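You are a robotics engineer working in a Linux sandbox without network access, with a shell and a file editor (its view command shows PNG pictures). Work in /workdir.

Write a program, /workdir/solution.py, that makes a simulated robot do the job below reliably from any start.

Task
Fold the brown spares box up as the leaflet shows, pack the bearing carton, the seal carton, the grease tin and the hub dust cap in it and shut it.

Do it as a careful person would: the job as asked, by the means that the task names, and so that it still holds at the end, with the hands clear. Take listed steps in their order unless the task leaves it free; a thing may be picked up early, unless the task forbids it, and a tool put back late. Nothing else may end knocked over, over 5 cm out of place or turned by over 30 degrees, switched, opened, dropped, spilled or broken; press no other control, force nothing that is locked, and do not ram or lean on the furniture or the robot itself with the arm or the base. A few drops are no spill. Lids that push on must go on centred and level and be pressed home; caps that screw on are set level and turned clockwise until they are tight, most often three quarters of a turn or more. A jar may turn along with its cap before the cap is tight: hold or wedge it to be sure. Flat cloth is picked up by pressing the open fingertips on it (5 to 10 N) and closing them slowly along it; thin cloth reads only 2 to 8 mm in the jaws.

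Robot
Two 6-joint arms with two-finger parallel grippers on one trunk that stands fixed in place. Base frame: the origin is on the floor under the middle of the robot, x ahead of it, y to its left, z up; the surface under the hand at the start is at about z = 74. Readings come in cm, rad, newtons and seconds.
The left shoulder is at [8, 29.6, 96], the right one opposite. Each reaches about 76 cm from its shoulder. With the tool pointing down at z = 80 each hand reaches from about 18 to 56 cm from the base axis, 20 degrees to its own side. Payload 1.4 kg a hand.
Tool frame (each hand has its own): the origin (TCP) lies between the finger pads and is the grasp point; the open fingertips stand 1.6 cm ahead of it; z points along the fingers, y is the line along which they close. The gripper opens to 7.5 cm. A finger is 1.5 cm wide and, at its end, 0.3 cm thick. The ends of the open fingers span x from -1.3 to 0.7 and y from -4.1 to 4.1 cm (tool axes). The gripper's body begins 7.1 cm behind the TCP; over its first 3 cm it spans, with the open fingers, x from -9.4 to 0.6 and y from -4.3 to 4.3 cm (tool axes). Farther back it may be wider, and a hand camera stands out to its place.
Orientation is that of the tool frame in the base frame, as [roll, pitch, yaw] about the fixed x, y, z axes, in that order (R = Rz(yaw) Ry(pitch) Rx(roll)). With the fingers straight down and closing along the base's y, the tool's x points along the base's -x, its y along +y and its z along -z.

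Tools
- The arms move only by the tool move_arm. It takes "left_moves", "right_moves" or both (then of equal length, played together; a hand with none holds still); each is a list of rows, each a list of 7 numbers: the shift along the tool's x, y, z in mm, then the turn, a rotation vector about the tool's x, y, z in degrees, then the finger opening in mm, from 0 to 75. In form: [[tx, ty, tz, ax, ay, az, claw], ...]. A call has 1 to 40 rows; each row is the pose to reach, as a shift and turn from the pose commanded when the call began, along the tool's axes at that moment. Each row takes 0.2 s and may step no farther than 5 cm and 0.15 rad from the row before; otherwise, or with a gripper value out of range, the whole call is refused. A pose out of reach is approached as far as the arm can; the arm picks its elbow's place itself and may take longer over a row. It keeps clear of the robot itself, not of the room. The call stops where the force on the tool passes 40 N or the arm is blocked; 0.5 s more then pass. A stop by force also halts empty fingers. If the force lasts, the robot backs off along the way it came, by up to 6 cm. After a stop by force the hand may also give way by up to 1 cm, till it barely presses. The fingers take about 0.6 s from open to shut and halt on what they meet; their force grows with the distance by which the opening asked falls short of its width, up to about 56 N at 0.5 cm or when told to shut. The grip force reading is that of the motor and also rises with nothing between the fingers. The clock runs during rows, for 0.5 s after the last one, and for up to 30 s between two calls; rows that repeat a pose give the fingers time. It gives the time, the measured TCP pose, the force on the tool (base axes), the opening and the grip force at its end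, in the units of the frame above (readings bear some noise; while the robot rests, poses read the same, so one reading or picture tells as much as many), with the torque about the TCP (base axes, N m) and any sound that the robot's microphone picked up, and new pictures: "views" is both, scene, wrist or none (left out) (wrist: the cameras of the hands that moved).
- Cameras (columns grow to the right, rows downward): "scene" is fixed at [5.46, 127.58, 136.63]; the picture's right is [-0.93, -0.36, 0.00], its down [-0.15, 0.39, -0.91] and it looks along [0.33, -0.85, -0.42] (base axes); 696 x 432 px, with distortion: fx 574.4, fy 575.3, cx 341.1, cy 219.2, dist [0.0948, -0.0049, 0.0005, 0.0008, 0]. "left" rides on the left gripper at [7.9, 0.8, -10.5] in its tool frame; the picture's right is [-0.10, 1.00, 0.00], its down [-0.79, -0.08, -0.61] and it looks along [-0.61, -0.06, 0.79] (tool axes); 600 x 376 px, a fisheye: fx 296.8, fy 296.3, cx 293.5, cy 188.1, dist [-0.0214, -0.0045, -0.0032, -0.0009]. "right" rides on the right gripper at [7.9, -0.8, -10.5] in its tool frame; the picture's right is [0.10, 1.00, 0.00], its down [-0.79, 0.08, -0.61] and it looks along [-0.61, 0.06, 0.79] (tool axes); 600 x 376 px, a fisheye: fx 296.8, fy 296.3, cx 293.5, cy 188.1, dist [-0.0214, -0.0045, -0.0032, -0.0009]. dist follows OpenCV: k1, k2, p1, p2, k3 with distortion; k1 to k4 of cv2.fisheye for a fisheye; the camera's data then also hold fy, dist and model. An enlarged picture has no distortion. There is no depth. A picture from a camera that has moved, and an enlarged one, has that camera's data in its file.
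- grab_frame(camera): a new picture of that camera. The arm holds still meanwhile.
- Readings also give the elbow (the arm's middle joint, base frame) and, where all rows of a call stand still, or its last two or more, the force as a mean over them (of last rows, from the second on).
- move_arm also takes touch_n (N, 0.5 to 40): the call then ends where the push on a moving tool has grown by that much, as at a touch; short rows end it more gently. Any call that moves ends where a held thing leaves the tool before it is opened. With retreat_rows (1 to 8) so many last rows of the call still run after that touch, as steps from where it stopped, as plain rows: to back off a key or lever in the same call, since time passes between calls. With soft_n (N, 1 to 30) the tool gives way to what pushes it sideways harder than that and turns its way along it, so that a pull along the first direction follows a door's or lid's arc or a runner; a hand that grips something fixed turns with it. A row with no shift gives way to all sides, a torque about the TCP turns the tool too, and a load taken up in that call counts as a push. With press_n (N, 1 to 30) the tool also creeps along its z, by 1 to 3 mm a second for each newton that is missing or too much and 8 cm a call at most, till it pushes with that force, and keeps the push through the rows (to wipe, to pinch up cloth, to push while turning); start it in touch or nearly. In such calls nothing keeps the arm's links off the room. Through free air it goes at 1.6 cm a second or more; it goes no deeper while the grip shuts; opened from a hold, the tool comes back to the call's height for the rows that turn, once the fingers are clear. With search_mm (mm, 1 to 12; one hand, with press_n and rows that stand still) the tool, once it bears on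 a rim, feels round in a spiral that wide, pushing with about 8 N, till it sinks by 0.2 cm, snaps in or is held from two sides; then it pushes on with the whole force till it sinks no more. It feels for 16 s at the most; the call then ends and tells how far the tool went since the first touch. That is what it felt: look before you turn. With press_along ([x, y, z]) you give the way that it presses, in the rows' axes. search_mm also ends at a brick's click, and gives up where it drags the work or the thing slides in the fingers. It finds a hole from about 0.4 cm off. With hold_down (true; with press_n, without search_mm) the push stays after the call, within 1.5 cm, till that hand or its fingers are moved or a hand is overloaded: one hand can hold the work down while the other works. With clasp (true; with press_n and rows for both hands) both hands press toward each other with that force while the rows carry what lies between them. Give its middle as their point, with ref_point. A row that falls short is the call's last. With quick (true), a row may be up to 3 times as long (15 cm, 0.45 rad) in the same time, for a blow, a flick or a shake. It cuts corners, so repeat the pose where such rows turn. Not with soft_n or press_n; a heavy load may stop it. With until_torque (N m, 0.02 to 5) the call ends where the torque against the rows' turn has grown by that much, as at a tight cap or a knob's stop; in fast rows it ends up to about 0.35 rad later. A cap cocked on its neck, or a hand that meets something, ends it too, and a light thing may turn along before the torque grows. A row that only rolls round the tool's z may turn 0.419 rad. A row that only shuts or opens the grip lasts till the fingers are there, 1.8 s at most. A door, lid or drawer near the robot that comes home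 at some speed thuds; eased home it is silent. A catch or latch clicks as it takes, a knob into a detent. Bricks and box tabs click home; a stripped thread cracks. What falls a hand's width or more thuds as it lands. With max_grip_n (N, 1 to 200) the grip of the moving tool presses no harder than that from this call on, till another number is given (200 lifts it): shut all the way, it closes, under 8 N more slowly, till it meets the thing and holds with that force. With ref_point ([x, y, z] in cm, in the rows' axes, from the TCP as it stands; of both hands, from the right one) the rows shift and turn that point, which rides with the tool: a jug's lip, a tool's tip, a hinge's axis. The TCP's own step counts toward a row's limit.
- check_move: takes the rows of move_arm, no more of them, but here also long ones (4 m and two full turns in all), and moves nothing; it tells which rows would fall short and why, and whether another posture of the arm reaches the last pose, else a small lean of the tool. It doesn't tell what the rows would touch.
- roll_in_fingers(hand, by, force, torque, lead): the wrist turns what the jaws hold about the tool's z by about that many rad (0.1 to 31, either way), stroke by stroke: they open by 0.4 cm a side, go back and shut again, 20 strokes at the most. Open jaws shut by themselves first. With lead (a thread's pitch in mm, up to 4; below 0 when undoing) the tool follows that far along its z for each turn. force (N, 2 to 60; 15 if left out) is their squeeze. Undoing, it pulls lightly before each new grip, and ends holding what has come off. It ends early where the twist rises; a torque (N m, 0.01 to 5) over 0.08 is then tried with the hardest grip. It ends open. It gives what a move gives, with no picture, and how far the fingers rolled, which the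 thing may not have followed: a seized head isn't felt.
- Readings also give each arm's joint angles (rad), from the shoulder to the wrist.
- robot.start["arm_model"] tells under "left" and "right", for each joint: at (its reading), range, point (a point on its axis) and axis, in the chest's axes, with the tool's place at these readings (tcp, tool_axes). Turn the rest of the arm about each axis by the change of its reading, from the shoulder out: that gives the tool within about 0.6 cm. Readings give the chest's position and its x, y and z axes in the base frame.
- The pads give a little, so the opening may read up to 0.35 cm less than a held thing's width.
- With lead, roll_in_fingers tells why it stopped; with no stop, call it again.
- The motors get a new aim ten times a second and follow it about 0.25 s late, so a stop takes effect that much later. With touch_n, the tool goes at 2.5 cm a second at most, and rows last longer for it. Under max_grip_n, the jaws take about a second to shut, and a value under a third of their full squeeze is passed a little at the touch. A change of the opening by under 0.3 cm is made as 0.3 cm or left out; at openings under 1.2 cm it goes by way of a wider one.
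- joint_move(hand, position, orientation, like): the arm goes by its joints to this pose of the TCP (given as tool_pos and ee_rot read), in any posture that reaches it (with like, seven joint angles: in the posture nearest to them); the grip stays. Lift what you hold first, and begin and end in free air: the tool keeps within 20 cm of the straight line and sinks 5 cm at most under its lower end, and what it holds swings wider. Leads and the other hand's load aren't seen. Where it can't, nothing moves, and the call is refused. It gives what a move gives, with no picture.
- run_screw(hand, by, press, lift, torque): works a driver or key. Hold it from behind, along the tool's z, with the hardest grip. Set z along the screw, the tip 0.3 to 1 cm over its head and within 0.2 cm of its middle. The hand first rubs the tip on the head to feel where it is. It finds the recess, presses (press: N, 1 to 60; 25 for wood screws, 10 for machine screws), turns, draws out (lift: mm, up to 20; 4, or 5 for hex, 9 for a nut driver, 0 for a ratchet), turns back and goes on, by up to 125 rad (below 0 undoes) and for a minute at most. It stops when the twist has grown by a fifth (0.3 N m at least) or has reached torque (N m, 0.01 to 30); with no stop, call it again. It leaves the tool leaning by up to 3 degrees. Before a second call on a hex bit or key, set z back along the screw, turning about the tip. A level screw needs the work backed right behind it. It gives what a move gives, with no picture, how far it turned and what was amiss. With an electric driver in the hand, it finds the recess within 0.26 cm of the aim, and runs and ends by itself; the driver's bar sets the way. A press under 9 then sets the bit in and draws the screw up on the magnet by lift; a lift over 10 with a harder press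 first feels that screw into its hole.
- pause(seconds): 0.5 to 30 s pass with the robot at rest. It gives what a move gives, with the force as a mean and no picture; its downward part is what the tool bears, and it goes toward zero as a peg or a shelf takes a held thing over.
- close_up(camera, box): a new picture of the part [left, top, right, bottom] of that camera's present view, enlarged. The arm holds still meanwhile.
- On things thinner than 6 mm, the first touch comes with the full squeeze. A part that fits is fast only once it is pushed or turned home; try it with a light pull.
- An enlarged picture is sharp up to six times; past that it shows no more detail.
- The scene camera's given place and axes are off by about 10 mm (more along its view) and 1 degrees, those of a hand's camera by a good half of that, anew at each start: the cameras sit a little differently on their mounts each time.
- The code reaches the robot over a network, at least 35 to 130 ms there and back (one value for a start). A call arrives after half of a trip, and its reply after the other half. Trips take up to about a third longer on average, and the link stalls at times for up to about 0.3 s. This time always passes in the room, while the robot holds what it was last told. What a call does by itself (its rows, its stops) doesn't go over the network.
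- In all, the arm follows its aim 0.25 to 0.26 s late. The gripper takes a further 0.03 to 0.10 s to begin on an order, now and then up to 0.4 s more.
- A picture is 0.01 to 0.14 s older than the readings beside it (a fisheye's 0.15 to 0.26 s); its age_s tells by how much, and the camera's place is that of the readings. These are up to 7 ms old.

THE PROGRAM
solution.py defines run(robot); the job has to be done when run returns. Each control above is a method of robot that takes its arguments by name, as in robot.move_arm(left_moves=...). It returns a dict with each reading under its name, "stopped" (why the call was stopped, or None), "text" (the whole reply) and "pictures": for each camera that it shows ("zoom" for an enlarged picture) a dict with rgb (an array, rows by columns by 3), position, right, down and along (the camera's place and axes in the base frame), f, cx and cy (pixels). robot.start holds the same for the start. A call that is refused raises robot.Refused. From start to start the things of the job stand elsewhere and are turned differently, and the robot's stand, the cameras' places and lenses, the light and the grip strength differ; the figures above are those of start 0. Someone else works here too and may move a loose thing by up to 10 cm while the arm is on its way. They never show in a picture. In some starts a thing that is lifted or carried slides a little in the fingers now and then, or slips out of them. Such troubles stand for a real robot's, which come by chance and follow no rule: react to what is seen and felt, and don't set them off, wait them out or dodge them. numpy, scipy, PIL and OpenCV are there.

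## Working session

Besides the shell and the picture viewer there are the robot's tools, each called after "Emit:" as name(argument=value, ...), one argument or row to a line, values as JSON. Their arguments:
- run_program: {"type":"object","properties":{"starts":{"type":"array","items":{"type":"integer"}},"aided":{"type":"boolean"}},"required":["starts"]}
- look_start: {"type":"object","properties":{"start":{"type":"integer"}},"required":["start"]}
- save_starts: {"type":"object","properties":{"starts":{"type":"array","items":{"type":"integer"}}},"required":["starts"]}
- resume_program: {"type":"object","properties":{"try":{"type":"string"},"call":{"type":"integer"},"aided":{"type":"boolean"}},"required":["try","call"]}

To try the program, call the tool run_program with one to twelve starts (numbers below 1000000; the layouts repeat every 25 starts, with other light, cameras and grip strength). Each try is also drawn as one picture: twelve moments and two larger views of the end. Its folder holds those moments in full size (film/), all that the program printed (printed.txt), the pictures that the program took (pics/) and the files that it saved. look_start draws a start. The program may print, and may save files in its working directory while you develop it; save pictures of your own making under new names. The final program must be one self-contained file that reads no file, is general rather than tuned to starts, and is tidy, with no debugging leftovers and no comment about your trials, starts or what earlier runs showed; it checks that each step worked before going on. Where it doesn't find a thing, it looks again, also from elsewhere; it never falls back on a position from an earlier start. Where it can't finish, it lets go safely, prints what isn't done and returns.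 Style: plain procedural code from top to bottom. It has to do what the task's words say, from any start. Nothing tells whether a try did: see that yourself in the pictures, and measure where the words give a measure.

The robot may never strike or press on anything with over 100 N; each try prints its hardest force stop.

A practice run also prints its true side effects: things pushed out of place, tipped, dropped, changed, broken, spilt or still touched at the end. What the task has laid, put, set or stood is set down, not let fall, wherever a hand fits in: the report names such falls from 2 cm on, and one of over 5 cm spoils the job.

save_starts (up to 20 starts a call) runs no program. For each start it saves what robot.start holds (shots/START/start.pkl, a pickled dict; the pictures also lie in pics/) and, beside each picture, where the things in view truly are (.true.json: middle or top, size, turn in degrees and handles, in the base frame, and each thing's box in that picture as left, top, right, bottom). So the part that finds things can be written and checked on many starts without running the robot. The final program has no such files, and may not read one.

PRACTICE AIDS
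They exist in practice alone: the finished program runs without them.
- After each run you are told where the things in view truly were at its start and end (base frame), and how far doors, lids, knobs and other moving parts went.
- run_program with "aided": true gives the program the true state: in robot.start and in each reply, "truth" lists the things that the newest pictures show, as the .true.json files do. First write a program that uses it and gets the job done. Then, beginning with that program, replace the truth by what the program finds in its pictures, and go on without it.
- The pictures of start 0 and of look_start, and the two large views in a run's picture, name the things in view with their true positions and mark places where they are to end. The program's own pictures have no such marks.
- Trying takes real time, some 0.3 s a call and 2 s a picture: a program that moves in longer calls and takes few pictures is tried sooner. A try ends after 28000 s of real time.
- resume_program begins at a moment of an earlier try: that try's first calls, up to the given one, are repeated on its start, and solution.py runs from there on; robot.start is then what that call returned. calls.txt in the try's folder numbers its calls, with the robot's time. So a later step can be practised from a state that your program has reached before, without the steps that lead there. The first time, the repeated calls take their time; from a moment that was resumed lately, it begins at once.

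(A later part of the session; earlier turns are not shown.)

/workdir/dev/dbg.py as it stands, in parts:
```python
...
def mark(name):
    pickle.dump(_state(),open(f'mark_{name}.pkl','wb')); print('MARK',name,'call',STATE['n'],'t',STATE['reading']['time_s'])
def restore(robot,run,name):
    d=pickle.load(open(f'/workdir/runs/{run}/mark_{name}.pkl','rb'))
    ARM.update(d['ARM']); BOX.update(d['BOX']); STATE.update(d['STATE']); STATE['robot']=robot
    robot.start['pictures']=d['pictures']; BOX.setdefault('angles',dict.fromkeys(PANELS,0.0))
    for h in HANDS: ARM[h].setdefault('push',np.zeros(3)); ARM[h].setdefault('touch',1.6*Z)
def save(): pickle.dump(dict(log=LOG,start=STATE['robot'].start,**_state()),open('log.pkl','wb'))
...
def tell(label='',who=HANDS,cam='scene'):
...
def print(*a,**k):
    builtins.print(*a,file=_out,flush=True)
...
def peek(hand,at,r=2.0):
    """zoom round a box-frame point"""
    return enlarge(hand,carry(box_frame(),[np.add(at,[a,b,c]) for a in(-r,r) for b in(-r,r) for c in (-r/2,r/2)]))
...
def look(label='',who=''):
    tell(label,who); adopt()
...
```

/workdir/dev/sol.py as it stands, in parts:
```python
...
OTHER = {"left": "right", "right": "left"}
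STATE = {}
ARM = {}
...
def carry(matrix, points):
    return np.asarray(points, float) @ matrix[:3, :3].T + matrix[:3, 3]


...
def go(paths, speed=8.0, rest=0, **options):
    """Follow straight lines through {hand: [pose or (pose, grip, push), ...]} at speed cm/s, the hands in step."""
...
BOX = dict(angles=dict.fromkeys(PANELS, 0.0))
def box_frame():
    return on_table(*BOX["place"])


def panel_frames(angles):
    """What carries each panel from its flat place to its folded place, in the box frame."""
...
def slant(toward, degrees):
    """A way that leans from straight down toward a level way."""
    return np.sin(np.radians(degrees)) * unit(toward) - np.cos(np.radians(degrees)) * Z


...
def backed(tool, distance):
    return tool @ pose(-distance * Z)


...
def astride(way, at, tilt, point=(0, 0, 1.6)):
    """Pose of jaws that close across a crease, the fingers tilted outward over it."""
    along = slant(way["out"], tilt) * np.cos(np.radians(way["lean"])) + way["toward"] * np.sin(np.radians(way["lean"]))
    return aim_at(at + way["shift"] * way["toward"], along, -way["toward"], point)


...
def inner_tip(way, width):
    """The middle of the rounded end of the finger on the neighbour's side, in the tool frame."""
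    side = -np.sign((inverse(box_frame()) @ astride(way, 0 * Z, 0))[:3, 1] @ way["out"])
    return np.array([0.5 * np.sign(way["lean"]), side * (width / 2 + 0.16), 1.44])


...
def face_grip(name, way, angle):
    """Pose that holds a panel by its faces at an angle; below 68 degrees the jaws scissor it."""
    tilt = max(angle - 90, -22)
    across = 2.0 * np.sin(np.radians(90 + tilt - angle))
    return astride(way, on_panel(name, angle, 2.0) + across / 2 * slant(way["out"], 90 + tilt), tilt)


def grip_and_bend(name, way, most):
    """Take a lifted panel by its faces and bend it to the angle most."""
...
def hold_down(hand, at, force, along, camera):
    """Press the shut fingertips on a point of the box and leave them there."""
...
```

```bash
cd /workdir; cat dev/dbg.py; echo ------; cat dev/e5.py; echo -----; cat dev/dry dev/build.sh dev/o dev/z dev/zc; echo ----; cat dev/coll.py
```

```text
# ---- development hooks
import pickle, time
LOG=[]
_call=call
def call(name,**a):
    r=_call(name,**a)
    STATE['n']=STATE.get('n',0)+1
    for l in r.get('text','').splitlines():
        if any(k in l.lower() for k in ('sound','heard','click','thud')): print('  ~',STATE['n'],l[:120])
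    LOG.append(dict(n=STATE['n'],name=name,args=a,r=r,aim={h:ARM[h]['aim'] for h in HANDS},cmd={h:ARM[h]['command'] for h in HANDS},tool={h:tool_now(h) for h in HANDS},cams={c:camera_now(c) for c in ('scene',)+HANDS} if 'mount' in ARM['right'] else None,box=pickle.loads(pickle.dumps(BOX))))
    return r
def _state():
    return dict(ARM=ARM,BOX=BOX,STATE={k:v for k,v in STATE.items() if k!='robot'},pictures=STATE['robot'].start['pictures'])
def mark(name):
    pickle.dump(_state(),open(f'mark_{name}.pkl','wb')); print('MARK',name,'call',STATE['n'],'t',STATE['reading']['time_s'])
def restore(robot,run,name):
    d=pickle.load(open(f'/workdir/runs/{run}/mark_{name}.pkl','rb'))
    ARM.update(d['ARM']); BOX.update(d['BOX']); STATE.update(d['STATE']); STATE['robot']=robot
    robot.start['pictures']=d['pictures']; BOX.setdefault('angles',dict.fromkeys(PANELS,0.0))
    for h in HANDS: ARM[h].setdefault('push',np.zeros(3)); ARM[h].setdefault('touch',1.6*Z)
def save(): pickle.dump(dict(log=LOG,start=STATE['robot'].start,**_state()),open('log.pkl','wb'))
SHORT={'right front ear':'RFe','left front ear':'LFe','right back ear':'RBe','left back ear':'LBe','right side':'R','left side':'L','front wall':'F','wall top':'top','inner wall':'inn','back wall':'B','lid':'lid','lid flap':'flap','left lid wing':'Lw','right lid wing':'Rw'}
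def truth_line(r):
    t=r.get('truth') or []
    if isinstance(t,dict): t=t['things']
    o=[]
    for x in t:
        if x['name']=='brown spares box': o.insert(0,f"box {x['centre'][0]},{x['centre'][1]},{x['yaw']:.0f}"+(f" tilt {x['tilt']}" if x['tilt'] else ''))
        elif x['name'][17:] in SHORT and abs(x['now'])>1.5: o.append(f"{SHORT[x['name'][17:]]}={x['now']:.0f}")
    return ' '.join(o)
def tell(label='',who=HANDS,cam='scene'):
    r=call('grab_frame',camera=cam); R=STATE['reading']
    F=inverse(box_frame()); f=lambda v:np.round(v,1).tolist()
    def one(h):
        q=read_joints(h); tau=STIFFNESS*(joint_angles(h,ARM[h]['command'])-q); w=np.array([1/.5,1/1.4,1/.9,1/.12,1/.09,1/.09])
        force=np.linalg.lstsq(leverage(h,q,ARM[h]['touch'])*w[:,None],tau*w,rcond=None)[0]
        T=F@tool_now(h)
        g=lambda v,n:' '.join(f'{x:.{n}f}' for x in v)
        return f"{h[0]} tip({g(carry(T,ARM[h]['touch']),2)}) rot({g(np.degrees(turn_vector(T[:3,:3]@(F@ARM[h]['aim'])[:3,:3].T)),0)}) F({g(F[:3,:3]@force,0)}) o{R[h+'_opening']} g{R[h+'_finger_force']:.0f}"
    STATE['truth']=r.get('truth')
    print(f"[{STATE['n']}] {label}: {truth_line(r)} |",*[one(h) for h in HANDS if h in who and tool_now(h)[2,3]<92])
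    return r

def adopt(gauge=(0.8,-0.1)):
    """take place and angles from the last truth"""
    if DRY: return
    t=STATE['truth']; t=t['things'] if isinstance(t,dict) else t
    for x in t:
        if x['name']=='brown spares box': BOX['place']=np.array([x['centre'][0]+gauge[0],x['centre'][1]+gauge[1],x['yaw']])
        elif x['name'][17:] in PANELS: BOX['angles'][x['name'][17:]]=x['now']
import builtins
_out=open('out.txt','w')
def print(*a,**k):
    builtins.print(*a,file=_out,flush=True)
_play=play
def play(tracks,**o):
    ok=_play(tracks,**o)
    if not ok and STATE.get('strict',True): raise Failed('cut short')
    return ok
def peek(hand,at,r=2.0):
    """zoom round a box-frame point"""
    return enlarge(hand,carry(box_frame(),[np.add(at,[a,b,c]) for a in(-r,r) for b in(-r,r) for c in (-r/2,r/2)]))
import os,sys
sys.path.insert(0,'/workdir/dev')
import coll
DRY=os.environ.get('DRY')
def audit(tracks):
    n=max(map(len,tracks.values())); worst={}
    def note(k,v):
        if v<worst.get(k[0],(1e9,))[0]: worst[k[0]]=(round(float(v),2),k[1])
    for i in range(0,n):
        c={}
        for h in HANDS:
            q,g=(tracks[h][min(i,len(tracks[h])-1)][:2] if h in tracks else (ARM[h]['q'],ARM[h]['grip']))
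            c[h]=a=coll.capsules(globals(),h,q,g/10)
            if h in tracks:
                m=np.minimum(q-JOINT_RANGE[:,0],JOINT_RANGE[:,1]-q); note(('slack',f'{h[0]} J{m.argmin()+1} row{i}/{n}'),m.min())
                d=coll.platform(a); note(('body',f'{h[0]} {coll.NAMES[a[3][d.argmin()]]} row{i}/{n}'),d.min())
                w=true_tool(h,q,0)@inverse(chain(h,q)[0]); d=np.minimum(carry(w,a[0])[:,2],carry(w,a[1])[:,2])-a[2]-TABLE; d[a[3]==0]=99
                note(('table',f'{h[0]} {coll.NAMES[a[3][d.argmin()]]} row{i}/{n}'),d.min())
        d=coll.arm_arm(c['left'],c['right']); a,b=np.unravel_index(d.argmin(),d.shape)
        note(('arms',f"{coll.NAMES[c['left'][3][a]]}-{coll.NAMES[c['right'][3][b]]} row{i}/{n}"),d.min())
    bad={k:v for k,v in worst.items() if v[0]<dict(slack=0.08,body=3,table=0.5,arms=3)[k]}
    if bad:
        f=sys._getframe(1); where=[]
        while f:
            if f.f_code.co_name not in('play','go','swing','<module>','audit') and 'solution' in f.f_code.co_filename: where.append(f'{f.f_code.co_name}:{f.f_lineno}')
            f=f.f_back
        print('  ! '+' '.join(where[:2]),bad)
_play2=play
def play(tracks,**o):
    if DRY: audit(tracks)
    return _play2(tracks,**o)
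if DRY:
    print=builtins.print
    def call(name,**a):
        R=dict(STATE['reading'],stopped=None,text='')
        for h in HANDS:
            T=chain(h,ARM[h]['q'])[0]
            R.update({h+'_tool_pos':T[:3,3],h+'_ee_rot':Rotation.from_matrix(T[:3,:3]).as_euler('xyz'),h+'_opening':ARM[h]['grip']/10})
        R['time_s']=R['time_s']+0.6+0.2*len(a.get('left_moves') or a.get('right_moves') or [])
        STATE['reading']=R; return R
    tell=peek=snap=mark=save=sight_blank=lambda *a,**k:None
def look(label='',who=''):
    tell(label,who); adopt()
def show(w): print('  way',w['hand'],w['toward'].astype(int).tolist(),w['lean'],w['shift'],round(w['margin'],1))
def lift(name):
    w=way_to_pinch(name,BOX['place']); print(name); show(w)
    pinch_up(name,w); BOX['angles'][name]=17; look('lifted')
def bend(name,most):
    w=way_to_bend(name,BOX['place'],most); print(name); show(w)
    grip_and_bend(name,w,most); let_spring(name,w,most); look('bent')
------
def front_grip(way,front,total,soft):
    frame=panel_frames({**BOX['angles'],'front wall':front,'wall top':0,'inner wall':0,soft:total-front})['inner wall']
    return astride(way,carry(frame,[0,-18.24,0.15]),total-90)
def raise_front(way,soft,begin,total=118,most=88):
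    hand=way['hand']
    hold_down(OTHER[hand],(1.5,1.5,0.3),22,slant(-Y,28),X); tell('held',OTHER[hand])
    for a,b,push in ((0,30,4*Z),(30,most,0*Z)):
        go({hand:[(front_grip(way,f,begin+(total-begin)*f/most,soft),0,push) for f in np.linspace(a,b,7)[1:]]},speed=6,rest=1); tell(f'F{b}')
    tool=front_grip(way,55,112,soft)
    go({hand:[front_grip(way,f,112+(total-112)*(f-55)/(most-55),soft) for f in np.linspace(most,55,4)[1:]]+[(tool,45),tool,backed(tool,4.5)]}); look('let')
def roll_over(way):
    hand=way['hand']
    def at(u,z,tilt,width=None):
        width=min(7.5,(u+0.5)/np.cos(np.radians(tilt))-0.32) if width is None else width
        return astride(way,np.array([0,u-9.15,z]),tilt,inner_tip(way,width)),10*width
    ARM[hand]['touch']=inner_tip(way,4)
    go({hand:[at(-3,15,-5,4.5),at(-8,12,-20,4.5),at(-7.5,7,-20,4.5),at(-4,7,-20,4.5),at(-1.5,7.6,-20,4.5)]}); tell('p2',hand)
    go({hand:[at(1.5,7.7,-20,4.5),at(3.2,7.0,-20,4.5),at(3.8,5.9,-20)]},speed=5); tell('p5',hand)
    go({hand:[at(3.8,4.4,-10),at(3.8,3.0,0)]},speed=4); tell('p6',hand)
    go({hand:[at(2.5,3.0,0),at(1.6,3.0,0)]},speed=3); tell('p7',hand)
    go({hand:[(at(0.97,3.0,0,0.96)[0],0)]},speed=3,rest=4,max_grip_n=25); tell('pinch25',hand); peek(OTHER[hand],(5,-8.5,1.5),3)
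    go({hand:[(at(0.97,3.0,0,0.96)[0],0,-20*Z)]},speed=3,rest=3,max_grip_n=200); tell('pinch+down',hand); peek(OTHER[hand],(5,-8.5,1.5),3)
    go({hand:[(at(0.97,3.0,0,0.96)[0],0,0*Z),(at(0.97,3.0,0,0.96)[0],20)]},speed=3,rest=2); tell('open20',hand); peek(OTHER[hand],(5,-8.5,1.5),3)
def run(robot):
    restore(robot,'038_start8','c'); STATE['strict']=False
    try:
        name='inner wall'
        w=dict(hand='left',out=-Y,toward=-X,lean=0,shift=0)
        grip_and_bend(name,w,120)
        go({'left':[(face_grip(name,w,a),0,0*Z) for a in (110,100)]}); look('100')
        raise_front(w,name,100)
        mark('a')
        roll_over(w)
        mark('b')
    except Failed as e: print('FAILED',e)
    finally: save()
-----
#!/bin/bash
# dev/dry exp.py : build and dry-run
cd /workdir; dev/build.sh $1 && cd /tmp && DRY=1 python3 -c "
import runpy,types
g=runpy.run_path('/workdir/solution.py'); g['run'](types.SimpleNamespace(start={})); print('dry end t',round(g['run'].__globals__['STATE']['reading']['time_s']))" 2>&1 | uniq | grep -v 'end of its reach' | cut -c1-230 | tail -${2:-25}
#!/bin/bash
# build.sh exp.py  -> solution.py with dev hooks ; build.sh final -> clean
cd /workdir
if [ "$1" = final ]; then cat src/*.py | grep -v "# dev$" > solution.py; else cat src/*.py dev/dbg.py "$1" > solution.py; fi
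python3 -m py_compile solution.py && cat src/*.py > dev/sol.py
#!/bin/bash
for d in $(ls -dt /workdir/runs/* | head -${1:-1} | tac); do echo $d; cut -c1-${W:-300} $d/out.txt; done
#!/usr/bin/env python3
# dev/z [cols] [scale] [first] [last] [kind]: montage of pictures of the last run
import sys,glob,os,pickle,numpy as np,cv2
sys.path.insert(0,'/workdir/dev')
a=sys.argv[1:]+[None]*6
d=max(glob.glob('/workdir/runs/*'),key=os.path.getmtime) if not a[5] else glob.glob('/workdir/runs/'+a[5]+'*')[0]
L=pickle.load(open(d+'/log.pkl','rb'))['log']
cols=int(a[0] or 4); W=int(a[1] or 400); kind=a[4] or 'zoom'
ims=[]
for e in L:
    if not(int(a[2] or 0)<=e['n']<=int(a[3] or 9999)): continue
    for k,p in (e['r'].get('pictures') or {}).items():
        if k in kind.split(','):
            im=p['rgb']; s=min(W/im.shape[1],W*.75/im.shape[0]); im=cv2.resize(im,None,fx=s,fy=s,interpolation=cv2.INTER_AREA)
            im=np.ascontiguousarray(im); cv2.putText(im,str(e['n']),(3,14),0,0.5,(255,255,0),1); ims.append(im)
h=max(i.shape[0] for i in ims); w=max(i.shape[1] for i in ims); rows=(len(ims)+cols-1)//cols
o=np.zeros((h*rows,w*cols,3),np.uint8)
for k,i in enumerate(ims): o[h*(k//cols):h*(k//cols)+i.shape[0],w*(k%cols):w*(k%cols)+i.shape[1]]=i
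cv2.imwrite('/tmp/a.png',o[...,::-1]); print(len(ims),o.shape)
#!/usr/bin/env python3
# dev/zc cols first last [halfwidth cm] [x y z box frame] : crops of scene pictures round the box, last run
import sys,glob,os,pickle,numpy as np,cv2
sys.path.insert(0,'/workdir/dev')
from sol import *
a=sys.argv[1:]
d=max(glob.glob('/workdir/runs/*'),key=os.path.getmtime)
L=pickle.load(open(d+'/log.pkl','rb'))['log']
cols=int(a[0]); r=float(a[3]) if len(a)>3 else 20; at=[float(v) for v in a[4:7]] if len(a)>4 else [0,0,4]
ims=[]; W=1320//cols
for e in L:
    if not(int(a[1])<=e['n']<=int(a[2])): continue
    p=(e['r'].get('pictures') or {}).get('scene')
    if p is None: continue
    P=carry(on_table(*e['box']['place']),at); C=e['cams']['scene']
    u,v=project(p,C,P); s=p['f']*r/np.linalg.norm(P-C[:3,3])
    k=W/(2*s); M=np.array([[k,0,W/2-k*u],[0,k,W*.375-k*v]])
    im=cv2.warpAffine(p['rgb'],M,(W,int(W*.75)),flags=cv2.INTER_CUBIC); cv2.putText(im,str(e['n']),(3,14),0,0.5,(255,255,0),1); ims.append(im)
h,w=ims[0].shape[:2]; rows=(len(ims)+cols-1)//cols
o=np.zeros((h*rows,w*cols,3),np.uint8)
for k,i in enumerate(ims): o[h*(k//cols):h*(k//cols)+h,w*(k%cols):w*(k%cols)+w]=i
cv2.imwrite('/tmp/a.png',o[...,::-1]); print(len(ims),o.shape)
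----
"""capsule model of the arms (dev only)"""
import numpy as np
def capsules(S,hand,q,o):
    T,ax=S['chain'](hand,q); carry=S['carry']; h=o/2
    c=lambda p:carry(T,p)
    W=c([-4.4,0,-16.63]); out=ax[4][1]*S['SIDE'][hand]
    caps=[]
    for s in(-1,1):
        caps+=[(c([0,s*(h+.3),1.0]),c([-0.6,s*(h+1),-6]),0.7,0),(c([-4.4,s*(h+.4),-2.6]),c([-8.4,s*(h+1),-5.2]),1.0,1)]
    for x in(-0.8,-8): caps.append((c([x,-4,-7.8]),c([x,4,-7.8]),1.3,2))
    caps+=[(c([-4.4,0,-9]),W,3.0,3),(c([0,0,-11]),c([8.3,0,-11.5]),1.8,4),(W,W+6*out,4.0,5),(W,ax[3][0],3.2,6),(ax[3][0],ax[2][0],3.8,7),(ax[2][0],ax[1][0],4.8,8)]
    return np.array([k[0] for k in caps]),np.array([k[1] for k in caps]),np.array([k[2] for k in caps]),np.array([k[3] for k in caps])
NAMES='tip plate rail motor camera housing link fore upper'.split()
def pts(c,n=7):
    s=np.linspace(0,1,n)[None,:,None]
    return c[0][:,None]*(1-s)+c[1][:,None]*s
def arm_arm(a,b):
    A,B=pts(a),pts(b)
    return np.linalg.norm(A[:,None,:,None]-B[None,:,None,:],axis=-1).min((2,3))-a[2][:,None]-b[2][None]
def platform(a,front=15.5,top=89.5,low=83):
    A=pts(a)[:-1]
    d=np.stack([np.maximum(A[...,0]-front,0),np.maximum(np.abs(A[...,1])-48,0),np.maximum(np.maximum(A[...,2]-top,low-A[...,2]),0)],-1)
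    return np.linalg.norm(d,axis=-1).min(1)-a[2][:-1]
```

View /workdir/start0/pics/000_scene.png

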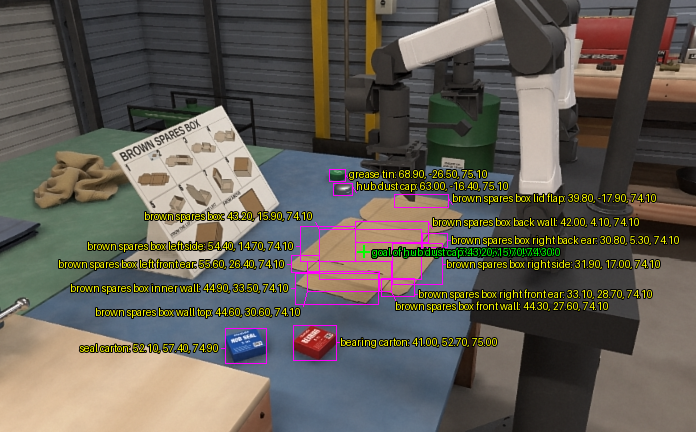

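```bash
cd /workdir; sed -i 's/total=118,most=88/total=104,most=88/; s/hold_down(OTHER\[hand\],(1.5,1.5,0.3),22,slant(-Y,28),X)/hold_down(OTHER[hand],(1.5,2.5,0.3),22,slant(-Y,30),X)/' dev/e5.py; dev/dry dev/e5.py
```

```text
dry end t 465
```

Emit:
resume_program(
  try="038_start8",
  call=198,
  aided=true,
)

```text
start 8: the program ran to its end; ended at 471 s after 36 calls; force stops 0; side effects: kit box is still touched; kit box inner is still touched; picture: runs/039_start8/film.png
truly, at the start (base frame, cm): brown spares box middle [44.7, 5.0, 74.1], turned 176.0 degrees; bearing carton middle [57.9, 33.8, 75.0], turned -130.0 degrees; brown spares box inside top [44.7, 4.8, 74.3], turned 176.0 degrees; seal carton middle [35.3, 32.0, 74.9], turned -110.0 degrees; grease tin middle [41.4, -41.4, 75.1], turned 3.0 degrees; hub dust cap middle [50.4, -45.9, 75.1], turned -155.0 degrees; brown spares box right back ear middle [32.5, -5.9, 74.1], turned to 0.0 degrees (shut 90.0, open 0.0); brown spares box right lid wing middle [32.7, -17.7, 74.1], turned to 0.0 degrees (shut 90.0, open 0.0); brown spares box back wall middle [43.8, -6.8, 74.1], turned to -0.0 degrees (shut 90.0, open 0.0); brown spares box lid middle [43.0, -18.1, 74.1], turned to 0.0 degrees (shut 90.0, open 0.0); brown spares box right side middle [33.4, 5.8, 74.1], turned to 0.0 degrees (shut 90.0, open 0.0); brown spares box lid flap middle [42.2, -28.9, 74.1], turned to 0.0 degrees (shut 90.0, open 0.0); brown spares box left lid wing middle [53.2, -19.2, 74.1], turned to 0.0 degrees (shut 90.0, open 0.0); brown spares box left back ear middle [55.1, -7.6, 74.1], turned to 0.0 degrees (shut 90.0, open 0.0); brown spares box right front ear middle [34.3, 17.5, 74.1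], turned to -0.0 degrees (shut 90.0, open 0.0); brown spares box left side middle [56.0, 4.1, 74.1], turned to 0.0 degrees (shut 90.0, open 0.0)
truly, at the end (base frame, cm): brown spares box middle [36.0, 3.5, 74.1], turned 172.0 degrees; bearing carton middle [57.9, 33.8, 75.0], turned -130.0 degrees; brown spares box inside top [36.0, 3.3, 74.3], turned 172.0 degrees; seal carton middle [35.3, 32.0, 74.9], turned -110.0 degrees; grease tin middle [41.4, -41.4, 75.1], turned 3.0 degrees; hub dust cap middle [50.4, -45.9, 75.1], turned -155.0 degrees; brown spares box inner wall middle [37.9, 17.6, 77.0], turned to 100.2 degrees (shut 90.0, open 0.0); brown spares box wall top middle [38.0, 18.1, 74.5], turned to 5.5 degrees (shut 90.0, open 0.0); brown spares box front wall middle [37.6, 15.2, 74.3], turned to 2.8 degrees (shut 90.0, open 0.0); brown spares box right front ear middle [30.8, 14.0, 77.4], turned to 72.3 degrees (shut 90.0, open 0.0); brown spares box right side middle [26.8, 4.7, 76.7], turned to 77.0 degrees (shut 90.0, open 0.0); brown spares box left front ear middle [43.6, 12.1, 77.3], turned to 75.0 degrees (shut 90.0, open 0.0); brown spares box right back ear middle [28.4, -4.9, 77.4], turned to 79.2 degrees (shut 90.0, open 0.0); brown spares box back wall middle [34.4, -8.2, 74.1], turned to 0.0 degrees (shut 90.0, open 0.0); brown spares box left side middle [45.0, 2.3, 76.8], turned to 79.9 degrees (shut 90.0, open 0.0); brown spares box left back ear middle [41.0, -6.9, 77.3], turned to 75.3 degrees (shut 90.0, open 0.0)
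truly, parts that move: brown spares box right back ear turns from 90 (shut) to 0 (open) degrees: 0 at the start, -10.6 to 150.9 on the way, 79.2 at the end; brown spares box right lid wing turns from 90 (shut) to 0 (open) degrees: 0 at the start, 0 to 0.1 on the way, 0.1 at the end; brown spares box back wall turns from 90 (shut) to 0 (open) degrees: -0 at the start, -1.2 to 0.2 on the way, 0 at the end; brown spares box lid turns from 90 (shut) to 0 (open) degrees: 0 at the start, 0 to 0.9 on the way, 0.1 at the end; brown spares box right side turns from 90 (shut) to 0 (open) degrees: 0 at the start, 0 to 142.3 on the way, 77 at the end; brown spares box lid flap turns from 90 (shut) to 0 (open) degrees: 0 at the start, 0 to 0.1 on the way, 0.1 at the end; brown spares box left lid wing turns from 90 (shut) to 0 (open) degrees: 0 at the start, 0 to 0.1 on the way, 0.1 at the end; brown spares box left back ear turns from 90 (shut) to 0 (open) degrees: 0 at the start, -16.1 to 140.7 on the way, 75.3 at the end
```

```bash
cd /workdir; dev/o; dev/zc 4 198 240 20
```

```text
/workdir/runs/039_start8
[202] closed: box 36.1,4.4,172 inn=20 LFe=75 RFe=80 L=79 R=77 RBe=80 LBe=76 | l tip(-0.06 -18.23 1.07) rot(2 0 1) F(1 1 -8) o1.43 g20
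[205] most: box 35.8,3.7,171 inn=112 top=4 LFe=75 RFe=80 L=79 R=77 RBe=80 LBe=76 | l tip(0.01 -11.90 3.73) rot(3 0 -0) F(-1 -4 -8) o0.2 g50
[207] 100: box 36.3,5.5,173 inn=98 top=3 LFe=75 RFe=80 L=79 R=77 RBe=80 LBe=75 |
[211] held: box 36.3,5.5,173 inn=98 top=3 RBe=80 LFe=75 R=77 RFe=80 LBe=76 L=83 | r tip(2.14 3.20 -0.22) rot(2 0 -0) F(1 -1 -22) o0.0 g37
[213] F30: box 36.3,5.5,173 inn=79 top=4 F=19 RBe=80 R=77 LFe=75 RFe=80 LBe=76 L=83 | l tip(-0.22 -14.11 6.14) rot(-1 0 -0) F(-0 1 9) o0.2 g50 r tip(2.18 3.19 -0.23) rot(2 0 -0) F(1 -1 -21) o0.0 g37
[215] F88: box 36.3,5.5,173 inn=43 RBe=80 R=76 F=64 LFe=85 RFe=82 LBe=76 L=83 | l tip(-0.15 -10.54 9.38) rot(-4 0 -0) F(1 4 3) o0.2 g50 r tip(2.16 3.20 -0.24) rot(2 0 0) F(1 -1 -21) o0.0 g37
[217] let: box 36.3,5.5,173 RBe=80 R=76 inn=59 LBe=76 RFe=80 LFe=75 L=83 F=29 |
MARK a call 217 t 451.7
[219] p2: box 36.3,5.6,173 inn=85 top=5 F=48 RBe=80 R=76 RFe=80 LFe=81 LBe=76 L=83 | l tip(0.11 -11.24 7.12) rot(-0 -0 -0) F(-0 2 -1) o4.51 g0
[221] p5: box 36.3,5.6,173 inn=98 top=8 F=52 RBe=80 RFe=80 LFe=82 R=76 LBe=76 L=83 | l tip(0.06 -7.20 7.12) rot(-2 -0 1) F(0 8 -12) o4.23 g1
[223] p6: box 36.3,5.6,173 inn=106 top=9 F=31 RFe=71 LFe=75 RBe=80 R=81 LBe=76 L=83 | l tip(0.13 -8.53 4.08) rot(-6 -0 -0) F(1 6 -7) o4.01 g3
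a move was cut short: stopped in row 3 (left hand): the held thing left the tool; the commanded pose is now the measured one
[225] p7: box 36.3,5.5,173 inn=105 top=7 F=16 RFe=72 RBe=80 LFe=75 R=77 LBe=75 L=83 | l tip(0.16 -10.40 3.63) rot(-9 -0 -0) F(0 0 0) o1.62 g1
[227] pinch25: box 36.1,3.8,172 inn=88 top=4 F=7 R=77 RFe=72 LFe=75 RBe=79 L=80 LBe=75 | l tip(0.09 -10.62 3.39) rot(-8 -0 -0) F(0 7 -3) o0.24 g26
[230] pinch+down: box 36.0,3.5,172 inn=98 R=77 RFe=72 LFe=75 RBe=79 L=80 LBe=75 | l tip(0.10 -10.48 2.56) rot(-8 0 -0) F(0 4 -18) o0.2 g50
[233] open20: box 36.0,3.5,172 inn=100 top=5 F=3 RFe=72 R=77 LFe=75 RBe=79 L=80 LBe=75 | l tip(0.13 -9.24 2.74) rot(-4 -0 -0) F(-0 3 1) o2.07 g1
MARK b call 234 t 470.9
14 (988, 1320, 3)
```

View /tmp/a.png

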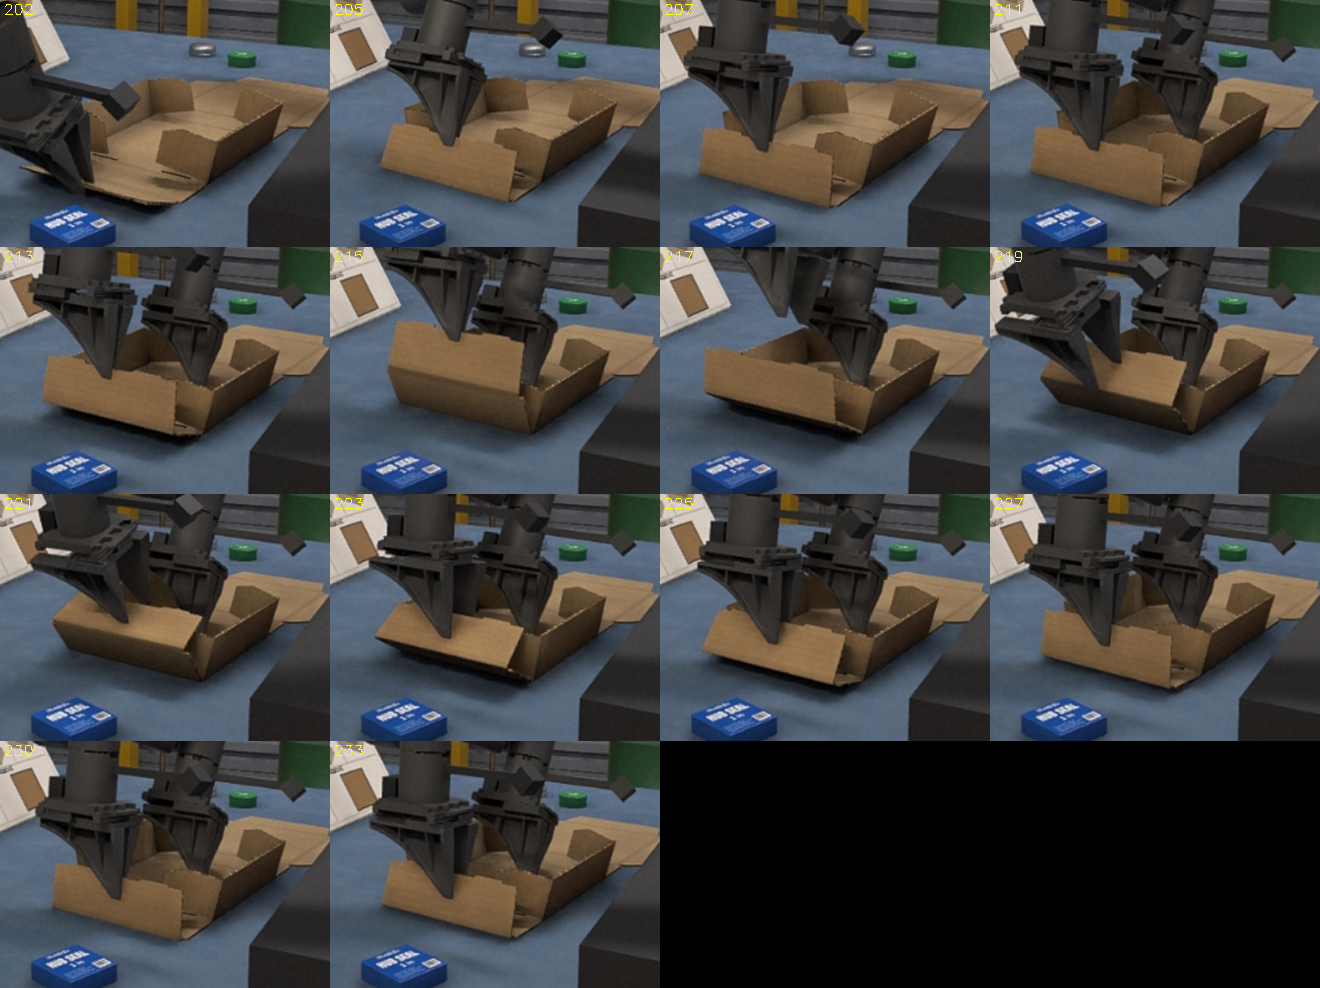

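```bash
cd /workdir; cat > dev/e5.py <<'EOF'
def front_grip(way,front,total,soft):
    frame=panel_frames({**BOX['angles'],'front wall':front,'wall top':0,'inner wall':0,soft:total-front})['inner wall']
    return astride(way,carry(frame,[0,-18.24,0.15]),total-90)
def raise_front(way,soft,begin,total=104,most=88):
    hand=way['hand']; inward=box_frame()[:3,1]
    hold_down(OTHER[hand],(1.5,2.5,0.3),22,slant(-Y,30),X); tell('held',OTHER[hand])
    for a,b,push in ((0,30,4*Z),(30,most,4*inward+4*Z)):
        go({hand:[(front_grip(way,f,begin+(total-begin)*f/most,soft),0,push) for f in np.linspace(a,b,7)[1:]]},speed=6,rest=1); tell(f'F{b}')
    tool=front_grip(way,55,112,soft)
    go({hand:[(front_grip(way,f,112+(total-112)*(f-55)/(most-55),soft),0,0*Z) for f in np.linspace(most,55,4)[1:]]+[(tool,45),tool,backed(tool,4.5)]}); look('let')
def roll_over(way):
    hand=way['hand']; inward=box_frame()[:3,1]
    def at(u,z,tilt,width,push=0,down=0):
        return astride(way,np.array([0,u-9.15,z]),tilt,inner_tip(way,width)*[1,-1,1]),10*width,push*inward-down*Z
    ARM[hand]['touch']=1.6*Z
    go({hand:[at(-6,14,-15,4.2),at(-11,9,-45,4.2),at(-10,3.0,-50,4.2),at(-6,3.0,-50,4.2,1,1),at(-3,3.0,-50,4.2,3,2)]}); tell('p2',hand)
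    go({hand:[at(-0.3,3.3,-50,4.2,3,3)]},speed=5); tell('p3',hand)
    go({hand:[at(-0.3,3.3,-44,4.2,3,3),at(-0.3,3.3,-28,3.1,3,3)]},speed=4); tell('p4',hand)
    go({hand:[at(-0.3,3.3,-13,2.2,3,2),at(-0.3,3.0,0,1.6,3,0)]},speed=3); tell('p5',hand)
    go({hand:[at(-0.3,1.5,0,1.6,3,0)]},speed=3); tell('p6',hand); peek(OTHER[hand],(5,-8.5,1.5),3)
    tool=at(-0.3,1.5,0,0.96)[0]
    go({hand:[(tool,0,2*inward)]},speed=3,rest=4,max_grip_n=25); tell('pinch25',hand); peek(OTHER[hand],(5,-8.5,1.5),3)
    go({hand:[(tool,0,-20*Z)]},speed=3,rest=3,max_grip_n=200); tell('pinch+down',hand); peek(OTHER[hand],(5,-8.5,1.5),3)
    mark('b')
    go({hand:[(tool,0,0*Z),(tool,20)]},speed=3,rest=2); tell('open20',hand); peek(OTHER[hand],(5,-8.5,1.5),3)
def run(robot):
    restore(robot,'038_start8','c'); STATE['strict']=False
    try:
        name='inner wall'
        w=dict(hand='left',out=-Y,toward=-X,lean=0,shift=0)
        grip_and_bend(name,w,120)
        go({'left':[(face_grip(name,w,a),0,0*Z) for a in (110,100)]}); look('100')
        raise_front(w,name,100)
        mark('a')
        roll_over(w)
    except Failed as e: print('FAILED',e)
    finally: save()
EOF
dev/dry dev/e5.py
```

```text
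dry end t 467
```

Emit:
resume_program(
  try="038_start8",
  call=198,
  aided=true,
)

```text
start 8: the program ran to its end; ended at 472 s after 39 calls; force stops 0; side effects: kit box is still touched; kit box inner is still touched; kit box left back ear is still touched; picture: runs/040_start8/film.png
truly, at the start (base frame, cm): brown spares box middle [44.7, 5.0, 74.1], turned 176.0 degrees; bearing carton middle [57.9, 33.8, 75.0], turned -130.0 degrees; brown spares box inside top [44.7, 4.8, 74.3], turned 176.0 degrees; seal carton middle [35.3, 32.0, 74.9], turned -110.0 degrees; grease tin middle [41.4, -41.4, 75.1], turned 3.0 degrees; hub dust cap middle [50.4, -45.9, 75.1], turned -155.0 degrees; brown spares box right back ear middle [32.5, -5.9, 74.1], turned to 0.0 degrees (shut 90.0, open 0.0); brown spares box right lid wing middle [32.7, -17.7, 74.1], turned to 0.0 degrees (shut 90.0, open 0.0); brown spares box back wall middle [43.8, -6.8, 74.1], turned to -0.0 degrees (shut 90.0, open 0.0); brown spares box lid middle [43.0, -18.1, 74.1], turned to 0.0 degrees (shut 90.0, open 0.0); brown spares box right side middle [33.4, 5.8, 74.1], turned to 0.0 degrees (shut 90.0, open 0.0); brown spares box lid flap middle [42.2, -28.9, 74.1], turned to 0.0 degrees (shut 90.0, open 0.0); brown spares box left lid wing middle [53.2, -19.2, 74.1], turned to 0.0 degrees (shut 90.0, open 0.0); brown spares box left back ear middle [55.1, -7.6, 74.1], turned to 0.0 degrees (shut 90.0, open 0.0); brown spares box right front ear middle [34.3, 17.5, 74.1], turned to -0.0 degrees (shut 90.0, open 0.0); brown spares box left side middle [56.0, 4.1, 74.1], turned to 0.0 degrees (shut 90.0, open 0.0)
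truly, at the end (base frame, cm): brown spares box middle [36.3, 5.6, 74.1], turned 172.0 degrees; bearing carton middle [57.9, 33.8, 75.0], turned -130.0 degrees; brown spares box inside top [36.2, 5.4, 74.3], turned 172.0 degrees; seal carton middle [35.3, 32.0, 74.9], turned -110.0 degrees; grease tin middle [41.4, -41.4, 75.1], turned 3.0 degrees; hub dust cap middle [50.4, -45.9, 75.1], turned -155.0 degrees; brown spares box inner wall middle [37.2, 12.8, 80.1], turned to 88.7 degrees (shut 90.0, open 0.0); brown spares box wall top middle [37.6, 15.4, 79.7], turned to 8.5 degrees (shut 90.0, open 0.0); brown spares box front wall middle [37.5, 15.0, 76.8], turned to 81.7 degrees (shut 90.0, open 0.0); brown spares box right back ear middle [28.7, -2.9, 77.3], turned to 79.6 degrees (shut 90.0, open 0.0); brown spares box right front ear middle [31.2, 15.3, 77.3], turned to 87.4 degrees (shut 90.0, open 0.0); brown spares box right side middle [27.2, 6.8, 76.8], turned to 78.5 degrees (shut 90.0, open 0.0); brown spares box left front ear middle [43.4, 13.6, 77.1], turned to 88.3 degrees (shut 90.0, open 0.0); brown spares box back wall middle [34.7, -6.2, 74.1], turned to 0.2 degrees (shut 90.0, open 0.0); brown spares box left back ear middle [41.0, -4.7, 77.1], turned to 75.0 degrees (shut 90.0, open 0.0); brown spares box left side middle [45.1, 4.4, 76.8], turned to 84.3 degrees (shut 90.0, open 0.0)
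truly, parts that move: brown spares box right back ear turns from 90 (shut) to 0 (open) degrees: 0 at the start, 0 to 79.7 on the way, 79.6 at the end; brown spares box right lid wing turns from 90 (shut) to 0 (open) degrees: 0 at the start, 0 to 0.1 on the way, 0.1 at the end; brown spares box back wall turns from 90 (shut) to 0 (open) degrees: -0 at the start, -0 to 0.2 on the way, 0.2 at the end; brown spares box lid turns from 90 (shut) to 0 (open) degrees: 0 at the start, 0 to 0.1 on the way, 0.1 at the end; brown spares box right side turns from 90 (shut) to 0 (open) degrees: 0 at the start, 0 to 78.7 on the way, 78.5 at the end; brown spares box lid flap turns from 90 (shut) to 0 (open) degrees: 0 at the start, 0 to 0.1 on the way, 0.1 at the end; brown spares box left lid wing turns from 90 (shut) to 0 (open) degrees: 0 at the start, 0 to 0.1 on the way, 0.1 at the end; brown spares box left back ear turns from 90 (shut) to 0 (open) degrees: 0 at the start, 0 to 75.6 on the way, 75 at the end
```

```bash
cd /workdir; dev/o; dev/zc 4 212 240 16 0 -6 4
```

```text
/workdir/runs/040_start8
[202] closed: box 36.1,4.7,172 inn=15 LFe=75 RFe=80 L=79 R=77 RBe=80 LBe=76 | l tip(0.01 -18.47 0.68) rot(1 0 1) F(0 1 -6) o1.77 g17
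[205] most: box 35.8,3.8,172 inn=113 top=4 LFe=75 RFe=80 L=79 R=77 RBe=80 LBe=76 | l tip(0.12 -11.99 3.70) rot(3 -0 -0) F(-1 -4 -9) o0.2 g50
[207] 100: box 36.2,5.5,173 inn=98 top=2 LFe=75 RFe=80 L=79 R=77 RBe=80 LBe=76 |
[211] held: box 36.2,5.6,172 inn=98 top=2 RBe=80 R=77 LFe=75 RFe=80 LBe=75 L=84 | r tip(2.23 3.10 -0.22) rot(2 -0 0) F(1 -1 -22) o0.0 g37
[213] F30: box 36.2,5.6,172 inn=79 top=4 F=20 RBe=80 R=77 LFe=75 RFe=80 LBe=75 L=84 | l tip(-0.27 -14.16 6.18) rot(-1 0 -0) F(-0 1 9) o0.2 g50 r tip(2.25 3.11 -0.23) rot(2 -0 0) F(1 -1 -22) o0.0 g37
[215] F88: box 36.2,5.6,172 inn=22 top=-2 RBe=80 R=75 F=85 LFe=89 RFe=88 LBe=75 L=84 | l tip(-0.20 -8.68 10.00) rot(-0 1 -1) F(1 4 2) o0.2 g50 r tip(2.25 3.11 -0.23) rot(2 -0 0) F(1 -1 -22) o0.0 g36
[217] let: box 36.2,5.6,172 RBe=80 inn=57 R=75 LBe=75 F=40 RFe=80 LFe=80 L=84 |
MARK a call 217 t 451.5
[219] p2: box 36.2,5.6,172 top=2 F=90 inn=62 RFe=94 RBe=80 LFe=90 R=74 LBe=75 L=84 | l tip(0.77 -9.98 4.86) rot(2 -2 -0) F(-1 3 -3) o4.22 g1
[221] p3: box 36.2,5.6,172 top=6 inn=71 F=91 RFe=99 RBe=80 LFe=103 R=75 LBe=75 L=84 | l tip(0.57 -7.98 5.10) rot(1 -1 0) F(-0 6 -6) o4.23 g1
[223] p4: box 36.2,5.6,172 top=5 inn=77 F=93 RFe=102 RBe=80 R=76 LFe=129 LBe=75 L=84 | l tip(0.40 -7.73 5.64) rot(3 -1 1) F(0 5 -11) o3.16 g3
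[225] p5: box 36.2,5.6,172 top=6 inn=83 F=93 RBe=80 RFe=103 R=78 LFe=125 LBe=75 L=84 | l tip(0.34 -7.91 6.06) rot(2 -0 0) F(-0 2 -15) o1.7 g5
[227] p6: box 36.2,5.6,172 top=7 inn=83 F=93 RBe=80 RFe=103 R=78 LFe=124 LBe=75 L=84 | l tip(0.36 -7.93 5.99) rot(2 -0 0) F(-0 3 -27) o1.68 g5
[230] pinch25: box 36.3,5.6,172 top=9 inn=82 F=92 RBe=80 RFe=102 R=79 LFe=113 LBe=75 L=84 | l tip(0.24 -8.50 6.11) rot(1 -0 0) F(-1 2 -24) o0.0 g39
[233] pinch+down: box 36.3,5.6,172 top=10 inn=82 F=92 RBe=80 RFe=102 R=79 LFe=110 LBe=75 L=84 | l tip(0.60 -8.75 5.54) rot(1 -1 0) F(-1 0 -41) o0.0 g39
MARK b call 234 t 469.1
[236] open20: box 36.3,5.6,172 inn=89 top=8 F=82 RBe=80 RFe=88 R=78 LFe=88 LBe=75 L=84 | l tip(0.19 -8.71 6.12) rot(1 -0 0) F(-1 0 -24) o1.97 g0
11 (741, 1320, 3)
```

View /tmp/a.png

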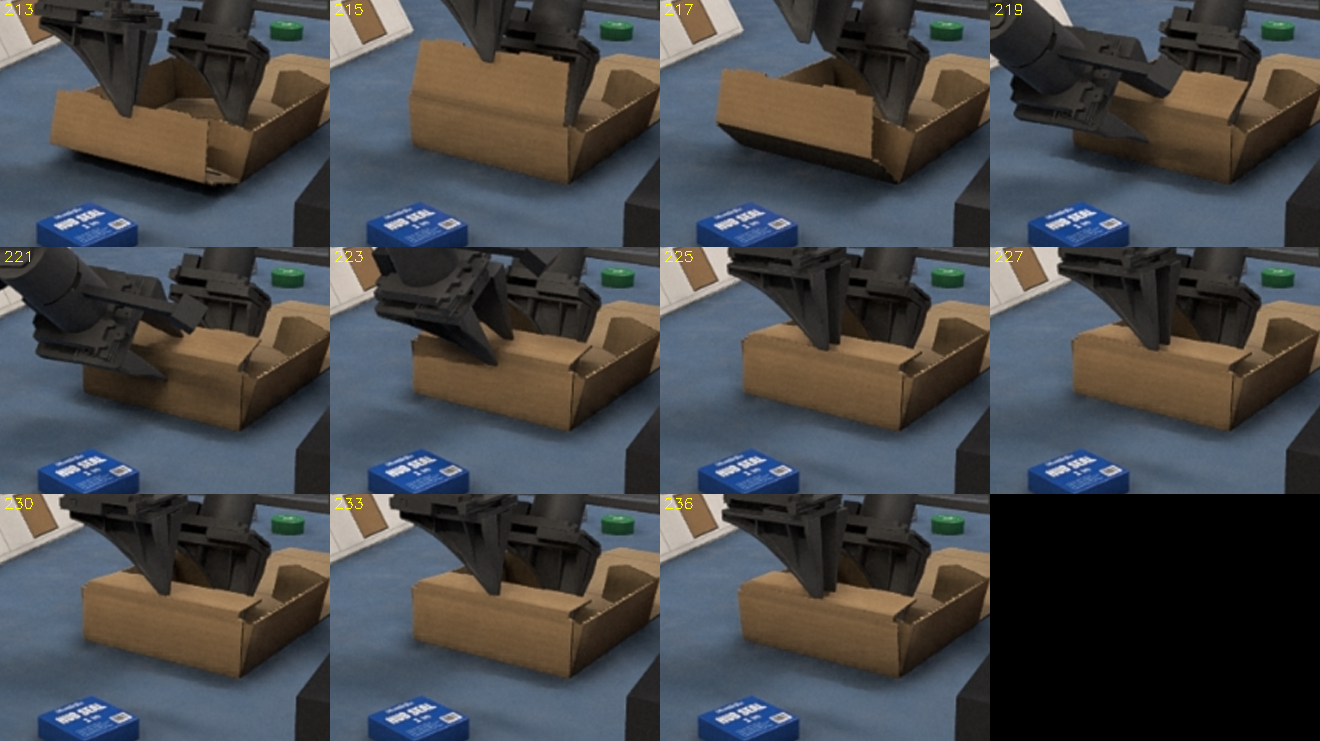

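```bash
cd /workdir; cat > dev/e6.py <<'EOF'
def roll_over(way):
    hand=way['hand']; inward=box_frame()[:3,1]
    def at(u,z,tilt,width,push=0,down=0):
        return astride(way,np.array([0,u-9.15,z]),tilt,inner_tip(way,width)*[1,-1,1]),10*width,push*inward-down*Z
    def arc(theta,front=83,d=3.0,z=3.2,push=0,down=0):
        f,t=np.radians([front,theta])
        corner=np.array([-5.98*np.cos(f),0.15+5.98*np.sin(f)])
        a=corner+d*np.array([-np.cos(t),np.sin(t)])+0.31*np.array([np.sin(t),np.cos(t)])
        b=np.array([-0.31-(z-0.15)/np.tan(f),z]); v=a-b
        return at(*b,-np.degrees(np.arctan2(v[1],v[0])),np.linalg.norm(v)-0.32,push,down)
    ARM[hand]['touch']=1.6*Z
    go({hand:[at(-6,14,-15,5),at(-11,9,-45,5),at(-10,3.2,-52,5),at(-6,3.2,-52,5,1,0),at(-3,3.2,-52,5,1,1)]}); tell('p2',hand)
    go({hand:[arc(160,push=1,down=2)]},speed=5); tell('160',hand)
    for t in (180,200,220,240):
        go({hand:[arc(t-10,down=4),arc(t,down=4 if t<230 else 2)]},speed=4); tell(t,hand)
    go({hand:[at(-0.4,3.0,0,1.7,1,0)]},speed=3); tell('p5',hand)
    mark('b')
    go({hand:[at(-0.3,1.5,0,1.7,1,0)]},speed=3); tell('p6',hand); peek(OTHER[hand],(5,-8.5,1.5),3)
    tool=at(-0.3,1.5,0,0.96)[0]
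    go({hand:[(tool,0,2*inward)]},speed=3,rest=4,max_grip_n=25); tell('pinch25',hand); peek(OTHER[hand],(5,-8.5,1.5),3)
    go({hand:[(tool,0,-20*Z)]},speed=3,rest=3,max_grip_n=200); tell('pinch+down',hand); peek(OTHER[hand],(5,-8.5,1.5),3)
    mark('c')
    go({hand:[(tool,0,0*Z),(tool,20)]},speed=3,rest=2); tell('open20',hand); peek(OTHER[hand],(5,-8.5,1.5),3)
def run(robot):
    restore(robot,'040_start8','a'); STATE['strict']=False
    try:
        roll_over(dict(hand='left',out=-Y,toward=-X,lean=0,shift=0))
    except Failed as e: print('FAILED',e)
    finally: save()
EOF
dev/dry dev/e6.py
```

```text
dry end t 472
```

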